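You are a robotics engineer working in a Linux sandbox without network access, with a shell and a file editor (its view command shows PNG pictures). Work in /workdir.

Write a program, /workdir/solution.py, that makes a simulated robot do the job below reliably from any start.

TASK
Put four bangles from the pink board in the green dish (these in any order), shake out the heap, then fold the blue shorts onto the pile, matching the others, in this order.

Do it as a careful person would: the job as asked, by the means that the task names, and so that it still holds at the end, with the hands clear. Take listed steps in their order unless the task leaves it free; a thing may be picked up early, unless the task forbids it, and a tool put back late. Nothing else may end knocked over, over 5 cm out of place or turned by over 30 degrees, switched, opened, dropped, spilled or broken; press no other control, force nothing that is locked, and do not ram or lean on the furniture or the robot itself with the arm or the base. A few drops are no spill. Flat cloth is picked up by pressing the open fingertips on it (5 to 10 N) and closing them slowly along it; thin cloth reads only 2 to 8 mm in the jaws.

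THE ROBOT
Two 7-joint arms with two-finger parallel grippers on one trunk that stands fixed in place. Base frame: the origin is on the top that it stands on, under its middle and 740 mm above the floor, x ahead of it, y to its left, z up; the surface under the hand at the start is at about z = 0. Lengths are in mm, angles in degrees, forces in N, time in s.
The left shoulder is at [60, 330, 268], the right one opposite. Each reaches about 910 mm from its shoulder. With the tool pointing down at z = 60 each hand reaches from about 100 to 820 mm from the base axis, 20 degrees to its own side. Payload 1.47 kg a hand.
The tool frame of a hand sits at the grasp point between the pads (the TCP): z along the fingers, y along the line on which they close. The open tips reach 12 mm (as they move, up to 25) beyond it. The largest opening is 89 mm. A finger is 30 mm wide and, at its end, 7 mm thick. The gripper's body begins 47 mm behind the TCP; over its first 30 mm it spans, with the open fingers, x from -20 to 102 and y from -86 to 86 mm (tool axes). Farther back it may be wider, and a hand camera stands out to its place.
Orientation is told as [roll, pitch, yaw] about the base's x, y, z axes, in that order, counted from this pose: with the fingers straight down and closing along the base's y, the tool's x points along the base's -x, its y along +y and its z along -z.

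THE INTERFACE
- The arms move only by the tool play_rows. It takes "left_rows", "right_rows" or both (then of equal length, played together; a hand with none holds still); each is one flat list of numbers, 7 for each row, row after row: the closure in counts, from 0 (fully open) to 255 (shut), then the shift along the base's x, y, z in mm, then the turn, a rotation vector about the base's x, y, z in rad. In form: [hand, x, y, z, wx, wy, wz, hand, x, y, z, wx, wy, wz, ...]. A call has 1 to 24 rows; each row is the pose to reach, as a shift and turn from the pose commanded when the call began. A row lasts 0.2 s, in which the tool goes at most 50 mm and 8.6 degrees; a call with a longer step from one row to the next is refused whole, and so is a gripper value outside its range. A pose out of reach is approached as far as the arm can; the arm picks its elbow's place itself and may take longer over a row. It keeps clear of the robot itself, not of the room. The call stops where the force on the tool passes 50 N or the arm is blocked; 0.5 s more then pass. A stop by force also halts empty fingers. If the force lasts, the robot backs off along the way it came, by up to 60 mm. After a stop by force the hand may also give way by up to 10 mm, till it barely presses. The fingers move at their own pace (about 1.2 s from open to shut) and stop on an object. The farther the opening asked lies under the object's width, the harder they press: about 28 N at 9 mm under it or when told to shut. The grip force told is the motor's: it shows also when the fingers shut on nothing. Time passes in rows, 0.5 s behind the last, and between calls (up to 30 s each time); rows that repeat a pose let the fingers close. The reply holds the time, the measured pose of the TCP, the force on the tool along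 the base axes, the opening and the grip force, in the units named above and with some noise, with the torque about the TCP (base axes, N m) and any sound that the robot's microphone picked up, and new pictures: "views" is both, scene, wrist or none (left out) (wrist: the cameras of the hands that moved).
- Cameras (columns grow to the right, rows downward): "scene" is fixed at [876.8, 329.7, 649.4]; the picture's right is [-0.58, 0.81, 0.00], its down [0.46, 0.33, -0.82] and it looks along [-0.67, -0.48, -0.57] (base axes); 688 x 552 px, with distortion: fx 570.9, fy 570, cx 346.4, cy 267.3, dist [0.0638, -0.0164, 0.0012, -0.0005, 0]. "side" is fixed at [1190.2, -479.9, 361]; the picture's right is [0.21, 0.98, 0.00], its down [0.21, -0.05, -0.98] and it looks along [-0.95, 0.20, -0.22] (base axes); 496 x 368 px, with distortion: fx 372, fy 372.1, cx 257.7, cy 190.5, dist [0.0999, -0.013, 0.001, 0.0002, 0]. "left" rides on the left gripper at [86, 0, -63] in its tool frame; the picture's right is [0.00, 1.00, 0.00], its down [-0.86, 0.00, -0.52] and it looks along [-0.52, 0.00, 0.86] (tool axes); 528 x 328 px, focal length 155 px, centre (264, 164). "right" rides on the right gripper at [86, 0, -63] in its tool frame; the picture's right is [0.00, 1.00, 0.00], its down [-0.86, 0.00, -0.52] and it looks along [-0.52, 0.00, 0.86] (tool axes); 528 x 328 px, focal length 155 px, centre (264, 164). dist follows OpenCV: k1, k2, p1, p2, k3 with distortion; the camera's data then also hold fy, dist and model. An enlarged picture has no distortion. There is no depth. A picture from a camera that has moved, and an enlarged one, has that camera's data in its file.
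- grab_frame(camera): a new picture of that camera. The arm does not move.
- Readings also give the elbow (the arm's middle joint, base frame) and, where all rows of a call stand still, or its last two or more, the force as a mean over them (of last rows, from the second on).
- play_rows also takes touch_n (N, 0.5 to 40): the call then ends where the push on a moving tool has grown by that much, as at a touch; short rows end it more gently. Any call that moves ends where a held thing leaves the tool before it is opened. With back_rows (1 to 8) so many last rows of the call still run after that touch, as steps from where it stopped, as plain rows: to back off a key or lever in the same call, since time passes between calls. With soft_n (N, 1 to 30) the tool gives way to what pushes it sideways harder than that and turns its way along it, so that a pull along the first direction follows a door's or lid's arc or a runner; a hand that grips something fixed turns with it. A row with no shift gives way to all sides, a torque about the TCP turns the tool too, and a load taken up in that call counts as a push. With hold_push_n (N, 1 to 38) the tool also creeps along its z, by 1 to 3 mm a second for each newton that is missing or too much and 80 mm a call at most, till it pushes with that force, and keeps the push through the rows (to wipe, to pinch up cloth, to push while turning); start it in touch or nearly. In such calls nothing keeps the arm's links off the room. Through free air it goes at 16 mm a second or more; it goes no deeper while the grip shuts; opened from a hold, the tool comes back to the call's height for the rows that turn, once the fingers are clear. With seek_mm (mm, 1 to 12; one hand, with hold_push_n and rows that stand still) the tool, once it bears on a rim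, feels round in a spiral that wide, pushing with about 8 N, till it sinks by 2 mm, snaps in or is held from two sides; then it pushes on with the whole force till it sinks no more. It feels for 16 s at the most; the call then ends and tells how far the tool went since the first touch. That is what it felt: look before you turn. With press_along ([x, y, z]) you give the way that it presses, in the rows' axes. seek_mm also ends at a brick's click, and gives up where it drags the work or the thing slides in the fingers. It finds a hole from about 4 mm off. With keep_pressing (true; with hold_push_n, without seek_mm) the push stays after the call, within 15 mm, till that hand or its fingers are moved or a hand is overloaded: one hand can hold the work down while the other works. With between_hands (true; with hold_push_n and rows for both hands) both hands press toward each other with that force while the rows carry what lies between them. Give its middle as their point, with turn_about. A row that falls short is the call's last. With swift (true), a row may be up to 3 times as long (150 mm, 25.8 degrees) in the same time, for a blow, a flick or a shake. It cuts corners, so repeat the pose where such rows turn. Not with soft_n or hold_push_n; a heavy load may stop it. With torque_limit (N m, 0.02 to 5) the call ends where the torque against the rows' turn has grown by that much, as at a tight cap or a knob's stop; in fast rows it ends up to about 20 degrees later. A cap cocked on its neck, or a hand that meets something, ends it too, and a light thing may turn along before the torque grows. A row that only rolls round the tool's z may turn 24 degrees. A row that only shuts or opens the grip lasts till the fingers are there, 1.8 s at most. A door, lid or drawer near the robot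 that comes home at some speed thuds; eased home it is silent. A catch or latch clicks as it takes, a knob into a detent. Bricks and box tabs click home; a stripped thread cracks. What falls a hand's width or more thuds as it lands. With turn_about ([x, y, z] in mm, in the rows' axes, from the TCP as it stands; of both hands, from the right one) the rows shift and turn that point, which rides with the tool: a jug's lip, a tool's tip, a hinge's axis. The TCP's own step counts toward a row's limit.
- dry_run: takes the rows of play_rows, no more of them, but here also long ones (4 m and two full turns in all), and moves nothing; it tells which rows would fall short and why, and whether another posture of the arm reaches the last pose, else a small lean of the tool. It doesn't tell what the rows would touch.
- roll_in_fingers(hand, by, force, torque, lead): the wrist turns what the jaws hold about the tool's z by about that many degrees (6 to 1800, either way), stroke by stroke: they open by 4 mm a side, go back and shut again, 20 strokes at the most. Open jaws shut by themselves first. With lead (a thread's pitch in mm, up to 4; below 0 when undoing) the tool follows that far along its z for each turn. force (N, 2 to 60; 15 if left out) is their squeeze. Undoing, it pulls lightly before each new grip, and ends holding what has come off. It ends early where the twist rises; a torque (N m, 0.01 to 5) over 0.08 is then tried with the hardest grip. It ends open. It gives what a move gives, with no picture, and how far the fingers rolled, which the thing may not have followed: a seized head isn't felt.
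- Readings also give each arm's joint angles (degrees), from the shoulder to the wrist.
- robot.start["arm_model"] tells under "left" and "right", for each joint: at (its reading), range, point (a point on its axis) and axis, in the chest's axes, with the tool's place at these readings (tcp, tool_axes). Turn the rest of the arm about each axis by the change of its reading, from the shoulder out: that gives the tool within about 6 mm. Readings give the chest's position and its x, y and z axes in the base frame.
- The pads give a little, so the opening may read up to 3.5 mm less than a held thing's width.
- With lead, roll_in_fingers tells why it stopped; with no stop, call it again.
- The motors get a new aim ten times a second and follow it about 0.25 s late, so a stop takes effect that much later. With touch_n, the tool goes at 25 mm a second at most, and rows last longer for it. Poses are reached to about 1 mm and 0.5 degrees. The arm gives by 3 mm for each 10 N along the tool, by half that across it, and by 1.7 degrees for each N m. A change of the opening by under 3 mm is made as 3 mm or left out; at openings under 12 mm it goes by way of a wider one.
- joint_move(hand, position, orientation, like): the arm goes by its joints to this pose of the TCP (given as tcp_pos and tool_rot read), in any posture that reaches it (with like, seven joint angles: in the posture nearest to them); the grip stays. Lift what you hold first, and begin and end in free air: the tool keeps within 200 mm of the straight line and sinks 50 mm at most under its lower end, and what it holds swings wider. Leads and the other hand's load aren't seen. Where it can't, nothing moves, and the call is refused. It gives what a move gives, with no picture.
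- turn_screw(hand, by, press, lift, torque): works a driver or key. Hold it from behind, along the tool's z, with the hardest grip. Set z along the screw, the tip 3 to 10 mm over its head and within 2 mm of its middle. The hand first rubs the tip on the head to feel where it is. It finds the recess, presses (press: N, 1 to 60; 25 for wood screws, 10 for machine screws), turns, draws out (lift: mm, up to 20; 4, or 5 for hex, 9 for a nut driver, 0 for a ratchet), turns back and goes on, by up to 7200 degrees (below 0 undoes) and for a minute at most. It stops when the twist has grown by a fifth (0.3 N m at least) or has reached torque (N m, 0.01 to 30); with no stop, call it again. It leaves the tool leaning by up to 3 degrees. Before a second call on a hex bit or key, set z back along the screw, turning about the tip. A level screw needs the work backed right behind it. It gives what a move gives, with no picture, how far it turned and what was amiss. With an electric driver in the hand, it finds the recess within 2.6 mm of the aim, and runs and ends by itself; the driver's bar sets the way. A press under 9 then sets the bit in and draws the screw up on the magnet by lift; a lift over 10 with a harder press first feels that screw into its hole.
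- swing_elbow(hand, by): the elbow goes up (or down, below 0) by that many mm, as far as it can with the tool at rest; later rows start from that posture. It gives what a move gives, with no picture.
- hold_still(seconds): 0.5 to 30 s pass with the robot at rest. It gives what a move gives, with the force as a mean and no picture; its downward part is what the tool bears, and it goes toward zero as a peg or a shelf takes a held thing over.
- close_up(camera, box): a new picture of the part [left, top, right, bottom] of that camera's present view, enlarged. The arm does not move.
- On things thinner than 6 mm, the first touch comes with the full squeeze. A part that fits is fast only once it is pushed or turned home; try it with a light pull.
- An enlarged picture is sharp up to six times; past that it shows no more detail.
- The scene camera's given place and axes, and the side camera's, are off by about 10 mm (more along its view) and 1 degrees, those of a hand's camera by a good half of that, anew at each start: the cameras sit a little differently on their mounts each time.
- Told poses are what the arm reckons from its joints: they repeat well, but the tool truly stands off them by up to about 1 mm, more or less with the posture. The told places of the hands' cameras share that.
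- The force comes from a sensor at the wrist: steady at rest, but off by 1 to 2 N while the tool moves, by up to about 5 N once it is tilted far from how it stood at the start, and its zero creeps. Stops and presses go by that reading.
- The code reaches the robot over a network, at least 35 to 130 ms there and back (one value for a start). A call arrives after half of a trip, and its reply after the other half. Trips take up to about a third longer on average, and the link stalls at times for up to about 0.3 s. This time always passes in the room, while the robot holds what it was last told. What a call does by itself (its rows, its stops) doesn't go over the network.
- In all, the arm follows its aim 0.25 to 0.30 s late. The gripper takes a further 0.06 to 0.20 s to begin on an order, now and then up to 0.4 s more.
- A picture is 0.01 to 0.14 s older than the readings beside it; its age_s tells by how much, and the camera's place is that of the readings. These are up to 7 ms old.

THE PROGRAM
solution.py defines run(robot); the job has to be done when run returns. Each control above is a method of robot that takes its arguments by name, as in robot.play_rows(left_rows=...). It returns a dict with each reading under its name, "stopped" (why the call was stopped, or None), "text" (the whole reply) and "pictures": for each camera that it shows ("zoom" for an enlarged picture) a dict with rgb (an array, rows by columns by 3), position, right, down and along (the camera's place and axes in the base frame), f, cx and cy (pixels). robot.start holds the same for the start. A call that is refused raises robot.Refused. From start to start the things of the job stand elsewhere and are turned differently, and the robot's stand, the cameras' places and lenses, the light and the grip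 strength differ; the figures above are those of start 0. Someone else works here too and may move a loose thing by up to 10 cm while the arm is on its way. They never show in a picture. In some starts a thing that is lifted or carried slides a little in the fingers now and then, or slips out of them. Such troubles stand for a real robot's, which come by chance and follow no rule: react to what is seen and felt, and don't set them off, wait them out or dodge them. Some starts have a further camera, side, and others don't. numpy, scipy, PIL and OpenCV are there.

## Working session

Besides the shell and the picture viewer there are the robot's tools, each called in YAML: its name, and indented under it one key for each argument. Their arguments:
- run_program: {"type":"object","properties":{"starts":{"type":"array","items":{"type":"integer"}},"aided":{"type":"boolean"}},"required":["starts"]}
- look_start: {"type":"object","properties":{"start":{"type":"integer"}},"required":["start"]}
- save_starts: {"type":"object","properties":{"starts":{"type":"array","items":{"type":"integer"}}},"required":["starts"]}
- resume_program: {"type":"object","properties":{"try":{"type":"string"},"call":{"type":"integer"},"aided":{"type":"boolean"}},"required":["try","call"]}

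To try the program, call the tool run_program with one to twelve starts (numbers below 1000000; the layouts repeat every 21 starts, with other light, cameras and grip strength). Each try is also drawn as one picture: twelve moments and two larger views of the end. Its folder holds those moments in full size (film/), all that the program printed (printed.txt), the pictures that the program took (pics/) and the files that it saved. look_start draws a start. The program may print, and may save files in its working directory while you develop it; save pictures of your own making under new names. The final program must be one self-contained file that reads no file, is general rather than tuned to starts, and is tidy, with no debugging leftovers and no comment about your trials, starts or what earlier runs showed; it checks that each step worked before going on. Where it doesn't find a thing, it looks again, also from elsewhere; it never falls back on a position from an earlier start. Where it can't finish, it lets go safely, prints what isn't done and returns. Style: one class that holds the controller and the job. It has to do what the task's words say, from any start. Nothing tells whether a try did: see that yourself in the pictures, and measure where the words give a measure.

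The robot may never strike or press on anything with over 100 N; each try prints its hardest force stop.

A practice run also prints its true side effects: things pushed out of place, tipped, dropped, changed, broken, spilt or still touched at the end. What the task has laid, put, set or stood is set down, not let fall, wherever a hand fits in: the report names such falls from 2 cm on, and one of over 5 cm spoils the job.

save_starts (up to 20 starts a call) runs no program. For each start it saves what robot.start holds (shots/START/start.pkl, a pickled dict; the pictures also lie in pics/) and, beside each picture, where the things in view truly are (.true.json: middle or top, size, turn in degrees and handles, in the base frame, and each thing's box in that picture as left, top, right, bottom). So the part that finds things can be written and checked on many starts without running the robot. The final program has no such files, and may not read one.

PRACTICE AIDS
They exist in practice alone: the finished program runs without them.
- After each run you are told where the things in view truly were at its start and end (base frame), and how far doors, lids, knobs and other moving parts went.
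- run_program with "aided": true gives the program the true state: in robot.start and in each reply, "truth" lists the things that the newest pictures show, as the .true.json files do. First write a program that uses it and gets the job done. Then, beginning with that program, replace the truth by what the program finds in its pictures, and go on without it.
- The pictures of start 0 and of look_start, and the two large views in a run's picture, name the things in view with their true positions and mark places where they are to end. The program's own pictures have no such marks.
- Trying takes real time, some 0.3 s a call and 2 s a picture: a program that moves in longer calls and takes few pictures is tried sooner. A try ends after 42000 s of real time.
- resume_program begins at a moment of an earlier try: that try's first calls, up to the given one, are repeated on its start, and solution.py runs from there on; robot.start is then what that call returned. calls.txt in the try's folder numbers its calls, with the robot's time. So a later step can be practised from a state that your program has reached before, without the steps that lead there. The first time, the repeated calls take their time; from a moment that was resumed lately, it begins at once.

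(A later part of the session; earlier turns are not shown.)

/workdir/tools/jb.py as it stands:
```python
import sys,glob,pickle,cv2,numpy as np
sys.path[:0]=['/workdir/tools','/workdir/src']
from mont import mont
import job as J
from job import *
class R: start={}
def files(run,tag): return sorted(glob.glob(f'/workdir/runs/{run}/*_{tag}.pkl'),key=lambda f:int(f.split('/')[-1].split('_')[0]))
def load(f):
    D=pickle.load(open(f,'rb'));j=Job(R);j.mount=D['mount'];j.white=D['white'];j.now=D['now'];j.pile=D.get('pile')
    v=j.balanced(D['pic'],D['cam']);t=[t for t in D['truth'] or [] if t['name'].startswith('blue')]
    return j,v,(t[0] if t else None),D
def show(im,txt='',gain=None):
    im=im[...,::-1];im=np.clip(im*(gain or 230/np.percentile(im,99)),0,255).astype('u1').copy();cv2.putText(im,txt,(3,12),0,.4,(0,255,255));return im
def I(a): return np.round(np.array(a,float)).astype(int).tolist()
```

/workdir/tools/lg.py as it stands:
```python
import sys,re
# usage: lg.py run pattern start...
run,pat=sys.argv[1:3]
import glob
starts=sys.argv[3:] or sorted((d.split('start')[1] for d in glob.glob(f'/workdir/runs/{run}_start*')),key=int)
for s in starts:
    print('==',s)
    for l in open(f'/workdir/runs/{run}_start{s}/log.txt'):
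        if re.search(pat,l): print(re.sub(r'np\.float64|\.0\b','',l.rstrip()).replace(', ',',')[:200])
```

run_program:
  starts: [0,1,2,3,4,6,8,11,12,13,14,18]
  aided: true

```text
start 0: the program ran to its end; ended at 199 s after 141 calls; force stops 0; side effects: denim shorts is still touched; picture: runs/034_start0/film.png
truly, at the start (base frame, mm): bangle middle [531.0, -172.0, 14.0], turned 71.0 degrees; keep dish top [488.0, 99.0, 10.0], turned 86.0 degrees; bangle middle [431.0, -35.0, 15.0], turned -94.0 degrees; bangle middle [530.0, -62.0, 15.0], turned 27.0 degrees; bangle middle [430.0, -318.0, 9.0], turned 39.0 degrees; blue denim shorts middle [187.0, -687.0, 33.0], its own corners (two of the hem, then the upper outer ends) [[115.0, -749.0, 1.0], [232.0, -732.0, 1.0], [238.0, -666.0, 3.0], [64.0, -624.0, 6.0]], the middle of its top edge [225.0, -589.0, 1.0], 24% lying open; folded cream shorts middle [245.0, 32.0, 34.0], turned 88.0 degrees; pink board middle [330.0, 19.0, 3.0], turned 86.0 degrees; folded black shorts middle [253.0, 29.0, 15.0], turned 85.0 degrees; green dish middle [488.0, 99.0, 19.0], turned 86.0 degrees
truly, at the end (base frame, mm): bangle middle [520.0, 131.0, 19.0], turned -133.0 degrees; keep dish top [488.0, 99.0, 10.0], turned 86.0 degrees; bangle middle [458.0, 134.0, 19.0], turned 31.0 degrees; bangle middle [517.0, 68.0, 19.0], turned 72.0 degrees; bangle middle [455.0, 72.0, 19.0], turned 38.0 degrees; blue denim shorts middle [384.0, -351.0, 6.0], its own corners (two of the hem, then the upper outer ends) [[591.0, -609.0, 35.0], [633.0, -182.0, 6.0], [164.0, -152.0, 21.0], [150.0, -509.0, 8.0]], the middle of its top edge [152.0, -329.0, 2.0], 85% lying open; pink board middle [330.0, 19.0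, 3.0], turned 86.0 degrees; green dish middle [488.0, 99.0, 19.0], turned 86.0 degrees; folded cream shorts middle [245.0, 32.0, 34.0], turned 88.0 degrees; folded black shorts middle [254.0, 29.0, 15.0], turned 85.0 degrees; pink mailer left front ear middle [302.0, -172.0, -268.0], turned to -0.0 degrees (shut 90.0, open 0.0); pink mailer front wall middle [303.0, -50.0, -268.0], turned to 0.0 degrees (shut 90.0, open 0.0); pink mailer left outer wall middle [214.0, -176.0, -268.0], turned to 0.0 degrees (shut 90.0, open 0.0); pink mailer right front ear middle [302.0, 72.0, -268.0], turned to -0.0 degrees (shut 90.0, open 0.0); pink mailer left wall top middle [214.0, -207.0, -268.0], turned to 0.0 degrees (shut 90.0, open 0.0); pink mailer middle [214.0, -50.0, -268.0], turned 90.0 degrees
truly, parts that move: pink mailer front wall turns from 90 (shut) to 0 (open) degrees: 0 at the start, 0 to 0 on the way, 0 at the end; pink mailer left front ear turns from 90 (shut) to 0 (open) degrees: -0 at the start, -0 to -0 on the way, -0 at the end; pink mailer right front ear turns from 90 (shut) to 0 (open) degrees: -0 at the start, -0 to -0 on the way, -0 at the end; pink mailer left inner wall turns from 90 (shut) to 0 (open) degrees: 0 at the start, 0 to 0 on the way, 0 at the end; pink mailer left wall top turns from 90 (shut) to 0 (open) degrees: 0 at the start, 0 to 0 on the way, 0 at the end; pink mailer left outer wall turns from 90 (shut) to 0 (open) degrees: 0 at the start, 0 to 0 on the way, 0 at the end

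start 1: the program ran to its end; ended at 223 s after 148 calls; force stops 0; side effects: denim shorts is still touched; picture: runs/034_start1/film.png
truly, at the start (base frame, mm): bangle middle [553.0, -103.0, 13.0], turned 87.0 degrees; keep dish top [471.0, 159.0, 10.0], turned 89.0 degrees; bangle middle [424.0, -61.0, 15.0], turned -91.0 degrees; bangle middle [507.0, 18.0, 15.0], turned -91.0 degrees; bangle middle [421.0, 22.0, 15.0], turned -91.0 degrees; blue denim shorts middle [241.0, -706.0, 33.0], its own corners (two of the hem, then the upper outer ends) [[173.0, -774.0, 1.0], [288.0, -748.0, 1.0], [290.0, -682.0, 3.0], [114.0, -652.0, 6.0]], the middle of its top edge [272.0, -606.0, 1.0], 24% lying open; folded cream shorts middle [232.0, 80.0, 34.0], turned 90.0 degrees; folded black shorts middle [242.0, 81.0, 15.0], turned 88.0 degrees; pink board middle [318.0, 71.0, 3.0], turned 89.0 degrees; green dish middle [471.0, 159.0, 19.0], turned 89.0 degrees
truly, at the end (base frame, mm): bangle middle [503.0, 188.0, 19.0], turned -91.0 degrees; keep dish top [471.0, 159.0, 10.0], turned 89.0 degrees; bangle middle [441.0, 189.0, 19.0], turned -101.0 degrees; bangle middle [501.0, 125.0, 19.0], turned -50.0 degrees; bangle middle [439.0, 127.0, 19.0], turned 81.0 degrees; blue denim shorts middle [395.0, -364.0, 4.0], its own corners (two of the hem, then the upper outer ends) [[586.0, -644.0, 29.0], [650.0, -137.0, -28.0], [186.0, -151.0, 9.0], [147.0, -516.0, 1.0]], the middle of its top edge [169.0, -338.0, 2.0], 90% lying open; return label middle [291.0, -530.0, -195.0], turned 90.0 degrees; label feeder middle [253.0, -530.0, -232.0], turned 90.0 degrees; lipstick middle [199.0, -340.0, -253.0], turned 90.0 degrees; returns board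 middle [194.0, -340.0, -267.0], turned 90.0 degrees; earrings middle [284.0, -340.0, -253.0], turned 86.0 degrees; purple hanger bar middle [154.0, -490.0, -347.0], turned 90.0 degrees; teal hanger bar middle [154.0, -535.0, -347.0], turned 90.0 degrees; pink hanger bar middle [154.0, -445.0, -347.0], turned 90.0 degrees; yellow hanger bar middle [154.0, -400.0, -347.0], turned 90.0 degrees; pink mailer left inner wall middle [214.0, -187.0, -268.0], turned to 0.0 degrees (shut 90.0, open 0.0)
truly, parts that move: pink mailer front wall turns from 90 (shut) to 0 (open) degrees: 0 at the start, 0 to 0 on the way, 0 at the end; pink mailer right front ear turns from 90 (shut) to 0 (open) degrees: -0 at the start, -0 to -0 on the way, -0 at the end; pink mailer left front ear turns from 90 (shut) to 0 (open) degrees: -0 at the start, -0 to -0 on the way, -0 at the end; pink mailer left outer wall turns from 90 (shut) to 0 (open) degrees: 0 at the start, 0 to 0 on the way, 0 at the end; pink mailer left wall top turns from 90 (shut) to 0 (open) degrees: 0 at the start, 0 to 0 on the way, 0 at the end; pink mailer left inner wall turns from 90 (shut) to 0 (open) degrees: 0 at the start, 0 to 0 on the way, 0 at the end

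start 2: the program ran to its end; ended at 277 s after 170 calls; force stops 0; side effects: none; picture: runs/034_start2/film.png
truly, at the start (base frame, mm): bangle middle [571.0, -136.0, 15.0], turned -28.0 degrees; keep dish top [486.0, -1.0, 10.0], turned 91.0 degrees; bangle middle [531.0, -223.0, 15.0], turned -89.0 degrees; bangle middle [472.0, -364.0, 9.0], turned -30.0 degrees; bangle middle [439.0, -139.0, 15.0], turned -89.0 degrees; blue denim shorts middle [248.0, -807.0, 33.0], its own corners (two of the hem, then the upper outer ends) [[186.0, -879.0, 1.0], [300.0, -845.0, 1.0], [296.0, -778.0, 3.0], [117.0, -763.0, 6.0]], the middle of its top edge [272.0, -704.0, 1.0], 24% lying open; green dish middle [486.0, -1.0, 19.0], turned 91.0 degrees; pink board middle [335.0, -92.0, 3.0], turned 91.0 degrees; folded cream shorts middle [249.0, -86.0, 34.0], turned 92.0 degrees; folded black shorts middle [259.0, -83.0, 15.0], turned 89.0 degrees
truly, at the end (base frame, mm): bangle middle [517.0, 33.0, 19.0], turned -127.0 degrees; keep dish top [486.0, 1.0, 10.0], turned 92.0 degrees; bangle middle [455.0, 33.0, 19.0], turned -24.0 degrees; bangle middle [519.0, -29.0, 19.0], turned -88.0 degrees; bangle middle [455.0, -31.0, 19.0], turned -29.0 degrees; blue denim shorts middle [254.0, -139.0, 62.0], its own corners (two of the hem, then the upper outer ends) [[240.0, 54.0, 52.0], [173.0, -91.0, 45.0], [150.0, -160.0, 56.0], [107.0, -102.0, 59.0]], the middle of its top edge [151.0, -288.0, 51.0], 31% lying open; folded cream shorts middle [249.0, -86.0, 34.0], turned 92.0 degrees; folded black shorts middle [259.0, -83.0, 15.0], turned 89.0 degrees; yellow wide plug middle [340.0, 355.0, 6.0], turned 90.0 degrees; yellow small plug middle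 [341.0, 295.0, 6.0], turned 90.0 degrees; white small plug middle [339.0, 409.0, 6.0], turned 90.0 degrees; yellow lead middle [459.0, 325.0, 2.0]; white wide plug middle [340.0, 469.0, 6.0], turned 90.0 degrees; pink board middle [335.0, -93.0, 3.0], turned 91.0 degrees; white lead middle [460.0, 439.0, 2.0]
truly, parts that move: pink mailer left front ear turns from 90 (shut) to 0 (open) degrees: -0 at the start, -0 to -0 on the way, -0 at the end; pink mailer front wall turns from 90 (shut) to 0 (open) degrees: 0 at the start, 0 to 0 on the way, 0 at the end; pink mailer right front ear turns from 90 (shut) to 0 (open) degrees: -0 at the start, -0 to -0 on the way, -0 at the end

start 3: the program ran to its end; ended at 211 s after 150 calls; force stops 0; side effects: none; picture: runs/034_start3/film.png
truly, at the start (base frame, mm): bangle middle [527.0, -122.0, 15.0], turned 119.0 degrees; keep dish top [482.0, 121.0, 10.0], turned 87.0 degrees; bangle middle [543.0, -23.0, 15.0], turned 15.0 degrees; bangle middle [427.0, -14.0, 15.0], turned -93.0 degrees; bangle middle [426.0, -96.0, 15.0], turned -93.0 degrees; blue denim shorts middle [143.0, -727.0, 33.0], its own corners (two of the hem, then the upper outer ends) [[99.0, -812.0, 2.0], [201.0, -752.0, 1.0], [182.0, -689.0, 3.0], [5.0, -715.0, 6.0]], the middle of its top edge [142.0, -622.0, 1.0], 24% lying open; green dish middle [482.0, 121.0, 19.0], turned 87.0 degrees; pink board middle [326.0, 40.0, 3.0], turned 87.0 degrees; folded cream shorts middle [241.0, 52.0, 34.0], turned 88.0 degrees; folded black shorts middle [249.0, 50.0, 15.0], turned 85.0 degrees
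truly, at the end (base frame, mm): bangle middle [515.0, 151.0, 19.0], turned 164.0 degrees; keep dish top [483.0, 121.0, 10.0], turned 87.0 degrees; bangle middle [453.0, 154.0, 19.0], turned 18.0 degrees; bangle middle [512.0, 89.0, 19.0], turned 119.0 degrees; bangle middle [450.0, 91.0, 19.0], turned -83.0 degrees; blue denim shorts middle [380.0, -346.0, 6.0], its own corners (two of the hem, then the upper outer ends) [[577.0, -604.0, 37.0], [623.0, -88.0, 12.0], [161.0, -160.0, 25.0], [142.0, -497.0, 2.0]], the middle of its top edge [159.0, -305.0, 2.0], 90% lying open

start 4: the program ran to its end; ended at 251 s after 171 calls; force stops 0; side effects: none; picture: runs/034_start4/film.png
truly, at the start (base frame, mm): bangle middle [429.0, -249.0, 9.0], turned 140.0 degrees; keep dish top [464.0, 177.0, 10.0], turned 94.0 degrees; bangle middle [521.0, -43.0, 15.0], turned -86.0 degrees; bangle middle [425.0, 36.0, 15.0], turned -86.0 degrees; bangle middle [547.0, 45.0, 15.0], turned -112.0 degrees; blue denim shorts middle [115.0, -661.0, 33.0], its own corners (two of the hem, then the upper outer ends) [[43.0, -723.0, 1.0], [160.0, -706.0, 1.0], [166.0, -640.0, 3.0], [-8.0, -598.0, 6.0]], the middle of its top edge [153.0, -563.0, 1.0], 24% lying open; folded cream shorts middle [232.0, 79.0, 34.0], turned 95.0 degrees; folded black shorts middle [241.0, 85.0, 15.0], turned 92.0 degrees; pink board middle [318.0, 77.0, 3.0], turned 94.0 degrees; green dish middle [464.0, 177.0, 19.0], turned 94.0 degrees
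truly, at the end (base frame, mm): bangle middle [495.0, 211.0, 19.0], turned -131.0 degrees; keep dish top [464.0, 177.0, 10.0], turned 94.0 degrees; bangle middle [433.0, 207.0, 19.0], turned -110.0 degrees; bangle middle [499.0, 150.0, 19.0], turned -81.0 degrees; bangle middle [436.0, 145.0, 19.0], turned 141.0 degrees; blue denim shorts middle [389.0, -314.0, 8.0], its own corners (two of the hem, then the upper outer ends) [[594.0, -311.0, 19.0], [639.0, -106.0, -34.0], [179.0, -154.0, 15.0], [143.0, -414.0, 39.0]], the middle of its top edge [164.0, -335.0, 2.0], 67% lying open; label feeder middle [253.0, -530.0, -232.0], turned 90.0 degrees; earrings middle [284.0, -340.0, -253.0], turned 86.0 degrees; returns board middle [194.0, -340.0, -267.0], turned 90.0 degrees
truly, parts that move: pink mailer front wall turns from 90 (shut) to 0 (open) degrees: 0 at the start, 0 to 0 on the way, 0 at the end; pink mailer right front ear turns from 90 (shut) to 0 (open) degrees: -0 at the start, -0 to -0 on the way, -0 at the end; pink mailer left front ear turns from 90 (shut) to 0 (open) degrees: -0 at the start, -0 to -0 on the way, -0 at the end; pink mailer right outer wall turns from 90 (shut) to 0 (open) degrees: 0 at the start, 0 to 0 on the way, 0 at the end; pink mailer left inner wall turns from 90 (shut) to 0 (open) degrees: 0 at the start, 0 to 0 on the way, 0 at the end; pink mailer left wall top turns from 90 (shut) to 0 (open) degrees: 0 at the start, 0 to 0 on the way, 0 at the end; pink mailer left outer wall turns from 90 (shut) to 0 (open) degrees: 0 at the start, 0 to 0 on the way, 0 at the end

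start 6: the program ran to its end; ended at 225 s after 147 calls; force stops 0; side effects: none; picture: runs/034_start6/film.png
truly, at the start (base frame, mm): bangle middle [564.0, 55.0, 15.0], turned 175.0 degrees; keep dish top [479.0, 171.0, 10.0], turned 93.0 degrees; bangle middle [533.0, -49.0, 15.0], turned -87.0 degrees; bangle middle [414.0, -273.0, 9.0], turned -2.0 degrees; bangle middle [438.0, 31.0, 15.0], turned -87.0 degrees; blue denim shorts middle [98.0, -720.0, 33.0], its own corners (two of the hem, then the upper outer ends) [[54.0, -805.0, 1.0], [156.0, -746.0, 1.0], [138.0, -682.0, 3.0], [-40.0, -708.0, 6.0]], the middle of its top edge [97.0, -615.0, 1.0], 24% lying open; pink board middle [331.0, 74.0, 3.0], turned 93.0 degrees; green dish middle [479.0, 171.0, 19.0], turned 93.0 degrees; folded cream shorts middle [245.0, 77.0, 34.0], turned 94.0 degrees; folded black shorts middle [254.0, 83.0, 15.0], turned 91.0 degrees
truly, at the end (base frame, mm): bangle middle [509.0, 204.0, 19.0], turned 166.0 degrees; keep dish top [479.0, 171.0, 10.0], turned 93.0 degrees; bangle middle [446.0, 201.0, 19.0], turned -81.0 degrees; bangle middle [512.0, 142.0, 19.0], turned -88.0 degrees; bangle middle [450.0, 139.0, 19.0], turned 2.0 degrees; blue denim shorts middle [387.0, -329.0, 7.0], its own corners (two of the hem, then the upper outer ends) [[526.0, -441.0, 36.0], [648.0, -110.0, -11.0], [179.0, -161.0, 4.0], [148.0, -474.0, 39.0]], the middle of its top edge [168.0, -340.0, 2.0], 71% lying open; return label middle [291.0, -530.0, -195.0], turned 90.0 degrees; label feeder middle [253.0, -530.0, -232.0], turned 90.0 degrees; lipstick middle [199.0, -340.0, -253.0], turned 90.0 degrees; returns board middle [194.0, -340.0, -267.0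], turned 90.0 degrees; earrings middle [284.0, -340.0, -253.0], turned 86.0 degrees
truly, parts that move: pink mailer front wall turns from 90 (shut) to 0 (open) degrees: 0 at the start, 0 to 0 on the way, 0 at the end; pink mailer right front ear turns from 90 (shut) to 0 (open) degrees: -0 at the start, -0 to -0 on the way, -0 at the end; pink mailer left front ear turns from 90 (shut) to 0 (open) degrees: -0 at the start, -0 to -0 on the way, -0 at the end; pink mailer left inner wall turns from 90 (shut) to 0 (open) degrees: 0 at the start, 0 to 0 on the way, 0 at the end; pink mailer left wall top turns from 90 (shut) to 0 (open) degrees: 0 at the start, 0 to 0 on the way, 0 at the end; pink mailer left outer wall turns from 90 (shut) to 0 (open) degrees: 0 at the start, 0 to 0 on the way, 0 at the end

start 8: the program ran to its end; ended at 239 s after 172 calls; force stops 0; side effects: denim shorts is still touched; picture: runs/034_start8/film.png
truly, at the start (base frame, mm): bangle middle [426.0, -56.0, 15.0], turned -84.0 degrees; keep dish top [459.0, 86.0, 10.0], turned 96.0 degrees; bangle middle [517.0, -38.0, 15.0], turned -74.0 degrees; bangle middle [544.0, -143.0, 15.0], turned 36.0 degrees; bangle middle [395.0, -342.0, 9.0], turned -135.0 degrees; blue denim shorts middle [107.0, -794.0, 33.0], its own corners (two of the hem, then the upper outer ends) [[29.0, -850.0, 1.0], [147.0, -843.0, 1.0], [159.0, -777.0, 3.0], [-11.0, -721.0, 6.0]], the middle of its top edge [153.0, -700.0, 1.0], 24% lying open; folded cream shorts middle [232.0, -22.0, 34.0], turned 98.0 degrees; folded black shorts middle [240.0, -19.0, 15.0], turned 95.0 degrees; pink board middle [318.0, -20.0, 3.0], turned 96.0 degrees; green dish middle [459.0,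 86.0, 19.0], turned 96.0 degrees
truly, at the end (base frame, mm): bangle middle [487.0, 122.0, 19.0], turned -74.0 degrees; keep dish top [459.0, 86.0, 10.0], turned 96.0 degrees; bangle middle [425.0, 114.0, 19.0], turned -82.0 degrees; bangle middle [495.0, 60.0, 19.0], turned 37.0 degrees; bangle middle [432.0, 52.0, 19.0], turned -134.0 degrees; blue denim shorts middle [393.0, -356.0, 7.0], its own corners (two of the hem, then the upper outer ends) [[584.0, -619.0, 36.0], [640.0, -107.0, -31.0], [188.0, -170.0, 68.0], [149.0, -505.0, 8.0]], the middle of its top edge [164.0, -334.0, 2.0], 89% lying open; green dish middle [459.0, 86.0, 19.0], turned 96.0 degrees; pink board middle [318.0, -20.0, 3.0], turned 96.0 degrees; folded cream shorts middle [232.0, -22.0, 34.0], turned 98.0 degrees; folded black shorts middle [240.0, -19.0, 15.0], turned 95.0 degrees; yellow lead middle [459.0, 325.0, 2.0]; yellow small plug middle [341.0, 295.0, 6.0], turned 90.0 degrees

start 11: the program ran to its end; ended at 223 s after 164 calls; force stops 0; side effects: none; picture: runs/034_start11/film.png
truly, at the start (base frame, mm): bangle middle [462.0, -340.0, 9.0], turned 117.0 degrees; keep dish top [461.0, 50.0, 10.0], turned 93.0 degrees; bangle middle [547.0, -88.0, 15.0], turned -128.0 degrees; bangle middle [421.0, -91.0, 15.0], turned -87.0 degrees; bangle middle [550.0, -183.0, 15.0], turned -141.0 degrees; blue denim shorts middle [230.0, -821.0, 33.0], its own corners (two of the hem, then the upper outer ends) [[180.0, -903.0, 1.0], [286.0, -851.0, 1.0], [272.0, -786.0, 3.0], [93.0, -800.0, 6.0]], the middle of its top edge [236.0, -717.0, 1.0], 24% lying open; folded cream shorts middle [229.0, -47.0, 34.0], turned 95.0 degrees; pink board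 middle [315.0, -49.0, 3.0], turned 93.0 degrees; green dish middle [461.0, 50.0, 19.0], turned 93.0 degrees; folded black shorts middle [237.0, -41.0, 15.0], turned 92.0 degrees
truly, at the end (base frame, mm): bangle middle [493.0, 85.0, 19.0], turned -142.0 degrees; keep dish top [461.0, 50.0, 10.0], turned 93.0 degrees; bangle middle [429.0, 82.0, 19.0], turned -131.0 degrees; bangle middle [495.0, 24.0, 19.0], turned -133.0 degrees; bangle middle [432.0, 20.0, 19.0], turned 121.0 degrees; blue denim shorts middle [391.0, -328.0, 11.0], its own corners (two of the hem, then the upper outer ends) [[587.0, -607.0, 35.0], [627.0, -57.0, 18.0], [173.0, -152.0, 62.0], [158.0, -487.0, 8.0]], the middle of its top edge [168.0, -308.0, 2.0], 90% lying open; earrings middle [284.0, -440.0, -253.0], turned 86.0 degrees; returns board middle [194.0, -440.0, -267.0], turned 90.0 degrees; label feeder middle [253.0, -630.0, -232.0], turned 90.0 degrees; folded black shorts middle [237.0, -41.0, 15.0], turned 92.0 degrees; folded cream shorts middle [229.0, -47.0, 34.0], turned 95.0 degrees; pink board middle [315.0, -49.0, 3.0], turned 93.0 degrees
truly, parts that move: pink mailer front wall turns from 90 (shut) to 0 (open) degrees: 0 at the start, 0 to 0 on the way, 0 at the end; pink mailer left front ear turns from 90 (shut) to 0 (open) degrees: -0 at the start, -0 to -0 on the way, -0 at the end; pink mailer right front ear turns from 90 (shut) to 0 (open) degrees: -0 at the start, -0 to -0 on the way, -0 at the end

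start 12: the program ran to its end; ended at 206 s after 139 calls; force stops 0; side effects: denim shorts is still touched; picture: runs/034_start12/film.png
truly, at the start (base frame, mm): bangle middle [531.0, -229.0, 15.0], turned 29.0 degrees; keep dish top [495.0, 10.0, 10.0], turned 88.0 degrees; bangle middle [419.0, -339.0, 9.0], turned -60.0 degrees; bangle middle [582.0, -120.0, 15.0], turned -165.0 degrees; bangle middle [442.0, -126.0, 15.0], turned -92.0 degrees; blue denim shorts middle [220.0, -822.0, 33.0], its own corners (two of the hem, then the upper outer ends) [[132.0, -859.0, 1.0], [249.0, -879.0, 1.0], [275.0, -817.0, 3.0], [122.0, -725.0, 6.0]], the middle of its top edge [287.0, -741.0, 1.0], 24% lying open; folded cream shorts middle [254.0, -65.0, 34.0], turned 90.0 degrees; folded black shorts middle [264.0, -65.0, 15.0], turned 87.0 degrees; pink board middle [340.0, -75.0, 3.0], turned 88.0 degrees; green dish middle [495.0, 10.0, 19.0], turned 88.0 degrees
truly, at the end (base frame, mm): bangle middle [527.0, 41.0, 19.0], turned -129.0 degrees; keep dish top [495.0, 10.0, 10.0], turned 88.0 degrees; bangle middle [464.0, 41.0, 19.0], turned -156.0 degrees; bangle middle [526.0, -23.0, 19.0], turned 23.0 degrees; bangle middle [462.0, -21.0, 19.0], turned -60.0 degrees; blue denim shorts middle [394.0, -361.0, 14.0], its own corners (two of the hem, then the upper outer ends) [[575.0, -575.0, 10.0], [635.0, -132.0, -60.0], [205.0, -152.0, 63.0], [152.0, -473.0, 63.0]], the middle of its top edge [171.0, -319.0, 2.0], 80% lying open; folded black shorts middle [264.0, -65.0, 15.0], turned 87.0 degrees; folded cream shorts middle [255.0, -65.0, 34.0], turned 90.0 degrees; pink board middle [340.0, -75.0, 3.0], turned 88.0 degrees

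start 13: the program ran to its end; ended at 215 s after 183 calls; force stops 0; side effects: denim shorts is still touched; picture: runs/034_start13/film.png
truly, at the start (base frame, mm): bangle middle [427.0, 5.0, 15.0], turned -83.0 degrees; keep dish top [458.0, 147.0, 10.0], turned 97.0 degrees; bangle middle [528.0, -69.0, 15.0], turned -83.0 degrees; bangle middle [482.0, -272.0, 9.0], turned -159.0 degrees; bangle middle [531.0, 19.0, 15.0], turned 166.0 degrees; blue denim shorts middle [137.0, -642.0, 33.0], its own corners (two of the hem, then the upper outer ends) [[80.0, -719.0, 1.0], [190.0, -677.0, 1.0], [182.0, -611.0, 3.0], [3.0, -608.0, 6.0]], the middle of its top edge [153.0, -539.0, 1.0], 24% lying open; green dish middle [458.0, 147.0, 19.0], turned 97.0 degrees; pink board middle [318.0, 39.0, 3.0], turned 97.0 degrees; folded cream shorts middle [232.0, 36.0, 34.0], turned 98.0 degrees; folded black shorts middle [240.0, 38.0, 15.0], turned 96.0 degrees
truly, at the end (base frame, mm): bangle middle [456.0, 144.0, 19.0], turned -139.0 degrees; keep dish top [458.0, 148.0, 10.0], turned 97.0 degrees; bangle middle [487.0, 183.0, 29.0], turned -177.0 degrees; bangle middle [425.0, 174.0, 29.0], turned -79.0 degrees; bangle middle [491.0, 122.0, 29.0], turned -151.0 degrees; blue denim shorts middle [427.0, -405.0, 311.0], its own corners (two of the hem, then the upper outer ends) [[470.0, -344.0, 191.0], [363.0, -470.0, 2.0], [402.0, -501.0, 272.0], [430.0, -427.0, 612.0]], the middle of its top edge [440.0, -489.0, 450.0], 14% lying open; folded cream shorts middle [232.0, 36.0, 34.0], turned 98.0 degrees; pink board middle [318.0, 39.0, 3.0], turned 97.0 degrees; folded black shorts middle [240.0, 38.0, 15.0], turned 96.0 degrees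; green dish middle [458.0, 148.0, 19.0], turned 97.0 degrees
truly, parts that move: pink mailer front wall turns from 90 (shut) to 0 (open) degrees: 0 at the start, 0 to 0 on the way, 0 at the end; pink mailer left front ear turns from 90 (shut) to 0 (open) degrees: -0 at the start, -0 to -0 on the way, -0 at the end; pink mailer right front ear turns from 90 (shut) to 0 (open) degrees: -0 at the start, -0 to -0 on the way, -0 at the end; pink mailer left outer wall turns from 90 (shut) to 0 (open) degrees: 0 at the start, 0 to 0 on the way, 0 at the end

start 14: the program ran to its end; ended at 207 s after 161 calls; force stops 0; side effects: none; picture: runs/034_start14/film.png
truly, at the start (base frame, mm): bangle middle [415.0, -108.0, 15.0], turned -94.0 degrees; keep dish top [472.0, 26.0, 10.0], turned 86.0 degrees; bangle middle [448.0, -338.0, 9.0], turned -88.0 degrees; bangle middle [544.0, -106.0, 15.0], turned 93.0 degrees; bangle middle [542.0, -221.0, 14.0], turned 32.0 degrees; blue denim shorts middle [122.0, -752.0, 33.0], its own corners (two of the hem, then the upper outer ends) [[52.0, -817.0, 1.0], [168.0, -797.0, 1.0], [173.0, -730.0, 3.0], [-2.0, -693.0, 6.0]], the middle of its top edge [158.0, -654.0, 1.0], 24% lying open; folded cream shorts middle [230.0, -41.0, 34.0], turned 87.0 degrees; folded black shorts middle [238.0, -43.0, 15.0], turned 85.0 degrees; pink board middle [315.0, -54.0, 3.0], turned 86.0 degrees; green dish middle [472.0, 26.0, 19.0], turned 86.0 degrees
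truly, at the end (base frame, mm): bangle middle [439.0, -3.0, 19.0], turned -95.0 degrees; keep dish top [472.0, 26.0, 10.0], turned 86.0 degrees; bangle middle [506.0, 55.0, 19.0], turned 94.0 degrees; bangle middle [443.0, 59.0, 19.0], turned 40.0 degrees; bangle middle [502.0, -7.0, 19.0], turned -87.0 degrees; blue denim shorts middle [394.0, -359.0, 9.0], its own corners (two of the hem, then the upper outer ends) [[578.0, -634.0, 35.0], [648.0, -124.0, -23.0], [188.0, -154.0, 63.0], [146.0, -505.0, 7.0]], the middle of its top edge [165.0, -325.0, 2.0], 90% lying open; folded cream shorts middle [230.0, -41.0, 34.0], turned 87.0 degrees; folded black shorts middle [238.0, -43.0, 15.0], turned 85.0 degrees; pink board middle [315.0, -54.0, 3.0], turned 86.0 degrees; green dish middle [472.0, 26.0, 19.0], turned 86.0 degrees; label feeder middle [253.0, -630.0, -232.0], turned 90.0 degrees
truly, parts that move: pink mailer front wall turns from 90 (shut) to 0 (open) degrees: 0 at the start, 0 to 0 on the way, 0 at the end; pink mailer left front ear turns from 90 (shut) to 0 (open) degrees: -0 at the start, -0 to -0 on the way, -0 at the end; pink mailer right front ear turns from 90 (shut) to 0 (open) degrees: -0 at the start, -0 to -0 on the way, -0 at the end

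start 18: the program ran to its end; ended at 326 s after 197 calls; force stops 0; side effects: none; picture: runs/034_start18/film.png
truly, at the start (base frame, mm): bangle middle [539.0, -202.0, 15.0], turned -90.0 degrees; keep dish top [497.0, 21.0, 10.0], turned 90.0 degrees; bangle middle [534.0, -119.0, 15.0], turned -90.0 degrees; bangle middle [443.0, -331.0, 9.0], turned 77.0 degrees; bangle middle [448.0, -116.0, 15.0], turned -90.0 degrees; blue denim shorts middle [151.0, -845.0, 33.0], its own corners (two of the hem, then the upper outer ends) [[59.0, -872.0, 1.0], [173.0, -905.0, 1.0], [206.0, -847.0, 3.0], [65.0, -737.0, 6.0]], the middle of its top edge [227.0, -772.0, 1.0], 24% lying open; folded cream shorts middle [259.0, -59.0, 34.0], turned 91.0 degrees; folded black shorts middle [269.0, -58.0, 15.0], turned 88.0 degrees; pink board middle [345.0, -67.0, 3.0], turned 90.0 degrees; green dish middle [497.0, 21.0, 19.0], turned 90.0 degrees
truly, at the end (base frame, mm): bangle middle [527.0, 77.0, 19.0], turned -94.0 degrees; keep dish top [494.0, 41.0, 10.0], turned 91.0 degrees; bangle middle [465.0, 80.0, 19.0], turned -85.0 degrees; bangle middle [528.0, 14.0, 19.0], turned -84.0 degrees; bangle middle [465.0, 23.0, 19.0], turned 83.0 degrees; blue denim shorts middle [249.0, -126.0, 60.0], its own corners (two of the hem, then the upper outer ends) [[246.0, 50.0, 46.0], [214.0, -89.0, 45.0], [82.0, -111.0, 38.0], [110.0, -94.0, 80.0]], the middle of its top edge [136.0, -263.0, 30.0], 30% lying open; folded cream shorts middle [259.0, -59.0, 34.0], turned 91.0 degrees; folded black shorts middle [269.0, -58.0, 15.0], turned 88.0 degrees; yellow wide plug middle [340.0, 355.0, 6.0], turned 90.0 degrees; yellow small plug middle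 [341.0, 295.0, 6.0], turned 90.0 degrees; white small plug middle [339.0, 409.0, 6.0], turned 90.0 degrees; white wide plug middle [340.0, 469.0, 6.0], turned 90.0 degrees; yellow lead middle [459.0, 325.0, 2.0]; pink board middle [345.0, -67.0, 3.0], turned 90.0 degrees; white lead middle [460.0, 439.0, 2.0]
truly, parts that move: pink mailer front wall turns from 90 (shut) to 0 (open) degrees: 0 at the start, 0 to 0 on the way, 0 at the end; pink mailer left front ear turns from 90 (shut) to 0 (open) degrees: -0 at the start, -0 to -0 on the way, -0 at the end; pink mailer right front ear turns from 90 (shut) to 0 (open) degrees: -0 at the start, -0 to -0 on the way, -0 at the end
```

```bash
cd /workdir && python3 tools/lg.py 034 'variant|W2|with the|  open \(|open None|  halved \(|folded|STOP|^END [^R]|^halve' | grep -v ' own ' | cut -c1-170; python3 tools/stages.py 034 0,1,3,4,6,8,11,12,14 o .5; python3 - <<'E'
import cv2,numpy as np
im=cv2.imread('/workdir/tmp/a.png');w=im.shape[1]//9
a=np.zeros((im.shape[0]*2,w*5,3),'u1');a[:im.shape[0]]=im[:,:5*w];a[im.shape[0]:,:4*w]=im[:,5*w:];cv2.imwrite('/workdir/tmp/a.png',a)
E
```

```text
== 0
variant 0 catch 80 brush False short 18
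  W2 [356,-336,297] true [362,-329,288]
  open ([153,-331,0],-2.8,[[187,181],[240,214],[266,221],[285,227]])
with the shorts: the fingers catch no cloth
END RuntimeError: the shorts are not folded onto the pile
== 1
variant 1 catch 108 brush False short 18
  W2 [347,-329,299] true [346,-339,293]
  open ([172,-331,0],-8,[[182,183],[237,242],[260,265],[276,288]])
halve #148 t=223 | l p[167,-499,33] f[1,0,0] g6.3/8 q[62,82,44,46,-44,27,-8] | r p[466,-612,29] f[-1,0,3] g13.7/0 q[-22,24,-13,122,10,35,-24]
with the shorts: the fingers catch no cloth
END RuntimeError: the shorts are not folded onto the pile
== 2
variant 2 catch 80 brush True short 18
  W2 [343,-338,294] true [352,-332,289]
  open ([177,-332,0],-9.6,[[181,171],[235,228],[259,263],[277,289]])
halve #147 t=234 | l p[351,130,280] f[0,0,0] g70.4/0 q[35,-24,0,132,0,73,5] | r p[549,-91,190] f[0,0,0] g24.5/0 q[30,38,10,71,-29,99,42]
  halved ([448,-361,0],[-14,273])
  folded [14,5,49,-12] pile [391,-234,38] 1.7
with the shorts: the fold does not match the pile
END RuntimeError: the shorts are not folded onto the pile
== 3
variant 3 catch 108 brush True short 18
  W2 [362,-349,275] true [374,-330,279]
  open ([158,-326,0],-5.1,[[184,178],[232,245],[258,261],[275,287]])
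halve #150 t=211 | l p[196,-438,118] f[1,0,0] g40/0 q[50,58,40,76,-35,22,-5] | r p[462,-627,140] f[0,0,0] g27.5/0 q[-36,11,0,118,0,50,-22]
with the shorts: the left hand does not reach the cloth
END RuntimeError: the shorts are not folded onto the pile
== 4
variant 4 catch 80 brush True short 32
  W2 False true [372,-319,287]
  W2 [345,-377,291] true [340,-376,281]
  W2 [410,-289,290] true [364,-323,287]
  W2 [361,-330,296] true [361,-324,288]
  open ([168,-336,0],-6.9,[[187,182],[221,246],[220,272],[226,295]])
  STOP stopped in row 5 (right hand): the arm was blocked (upper arm on the other arm); the commanded pose is now the measured
halve #171 t=251 | l p[179,-392,169] f[2,0,0] g23.4/0 q[43,45,43,92,-32,20,-4] | r p[501,-319,245] f[0,0,2] g24.1/0 q[7,-3,2,118,-18,71,23]
with the shorts: stopped in row 5 (right hand): the arm was blocked (upper arm on the other arm); the commanded pose is now the measured one
END RuntimeError: the shorts are not folded onto the pile
== 6
variant 5 catch 108 brush True short 32
  W2 [352,-326,308] true [357,-330,289]
  open ([166,-341,0],-5,[[184,180],[237,240],[265,263],[284,280]])
  STOP stopped in row 3 (left hand): the arm was blocked (arm near the other arm); the commanded pose is now the measured one
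halve #147 t=225 | l p[165,-417,142] f[0,0,0] g23.9/0 q[44,54,47,85,-49,21,8] | r p[495,-367,210] f[0,0,2] g23.9/0 q[13,-4,-11,125,-18,62,18]
with the shorts: stopped in row 3 (left hand): the arm was blocked (arm near the other arm); the commanded pose is now the measured one
END RuntimeError: the shorts are not folded onto the pile
== 8
variant 6 catch 80 brush False short 32
  W2 False true [364,-323,290]
  W2 [334,-374,292] true [330,-385,284]
  W2 [344,-331,301] true [348,-335,291]
  open ([166,-346,0],-2.1,[[181,176],[240,214],[265,257],[287,269]])
with the shorts: the fingers catch no cloth
END RuntimeError: the shorts are not folded onto the pile
== 11
variant 7 catch 108 brush False short 32
  W2 False true [384,-314,290]
  W2 [344,-368,286] true [342,-364,285]
  W2 [362,-331,291] true [368,-322,288]
  open ([156,-355,0],2.3,[[174,202],[237,223],[265,256],[289,262]])
  open ([170,-318,0],-1.2,[[187,166],[251,236],[280,274],[302,301]])
halve #164 t=223 | l p[202,-449,113] f[0,0,0] g40.1/0 q[40,78,72,68,-79,40,11] | r p[495,-596,141] f[0,0,0] g28.1/0 q[-45,14,14,115,-4,52,-17]
with the shorts: the left hand does not reach the cloth
END RuntimeError: the shorts are not folded onto the pile
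== 12
variant 8 catch 80 brush True short 18
  W2 [355,-347,291] true [358,-352,284]
  open ([175,-329,0],-9.5,[[184,176],[221,231],[216,265],[221,289]])
  STOP stopped in row 5 (right hand): the held thing left the tool; the commanded pose is now the measured one
halve #139 t=206 | l p[169,-462,95] f[1,0,0] g7.2/5 q[53,67,45,66,-45,27,-3] | r p[475,-526,115] f[0,0,0] g0/19 q[-8,7,-16,130,-6,42,-3]
with the shorts: stopped in row 5 (right hand): the held thing left the tool; the commanded pose is now the measured one
END RuntimeError: the shorts are not folded onto the pile
== 13
variant 9 catch 108 brush True short 18
  W2 [507,-331,289] true [518,-349,283]
  W2 False true [430,-363,269]
  W2 False true [465,-354,271]
  W2 False true [567,-402,294]
  W2 False true [412,-368,269]
  W2 False true [380,-433,267]
  W2 False true [403,-501,272]
with the shorts: the waistband's other end was not caught
END RuntimeError: the shorts are not folded onto the pile
== 14
variant 10 catch 80 brush True short 18
  W2 False true [372,-319,288]
  W2 [348,-374,290] true [344,-372,280]
  W2 [366,-332,295] true [364,-326,287]
  STOP stopped in row 4 (left hand): the arm was blocked; the commanded pose is now the measured one
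with the shorts: stopped in row 4 (left hand): the arm was blocked; the commanded pose is now the measured one
END RuntimeError: the shorts are not folded onto the pile
== 18
variant 11 catch 108 brush True short 18
  W2 [367,-373,287] true [384,-332,284]
  open ([160,-361,0],1,[[170,190],[234,204],[260,221],[283,249]])
  open ([172,-320,0],0.5,[[181,155],[249,200],[282,257],[306,274]])
  open ([181,-311,0],3.3,[[177,154],[245,201],[276,260],[301,278]])
halve #170 t=276 | l p[337,111,273] f[0,0,0] g88.7/0 q[-104,31,148,134,-16,71,17] | r p[490,-9,193] f[0,0,0] g23.5/0 q[40,35,11,76,-30,97,42]
  halved ([457,-294,0],[0,273])
  folded [6,32,37,-39] pile [398,-216,38] 0.2
with the shorts: the fold does not match the pile
END RuntimeError: the shorts are not folded onto the pile
```

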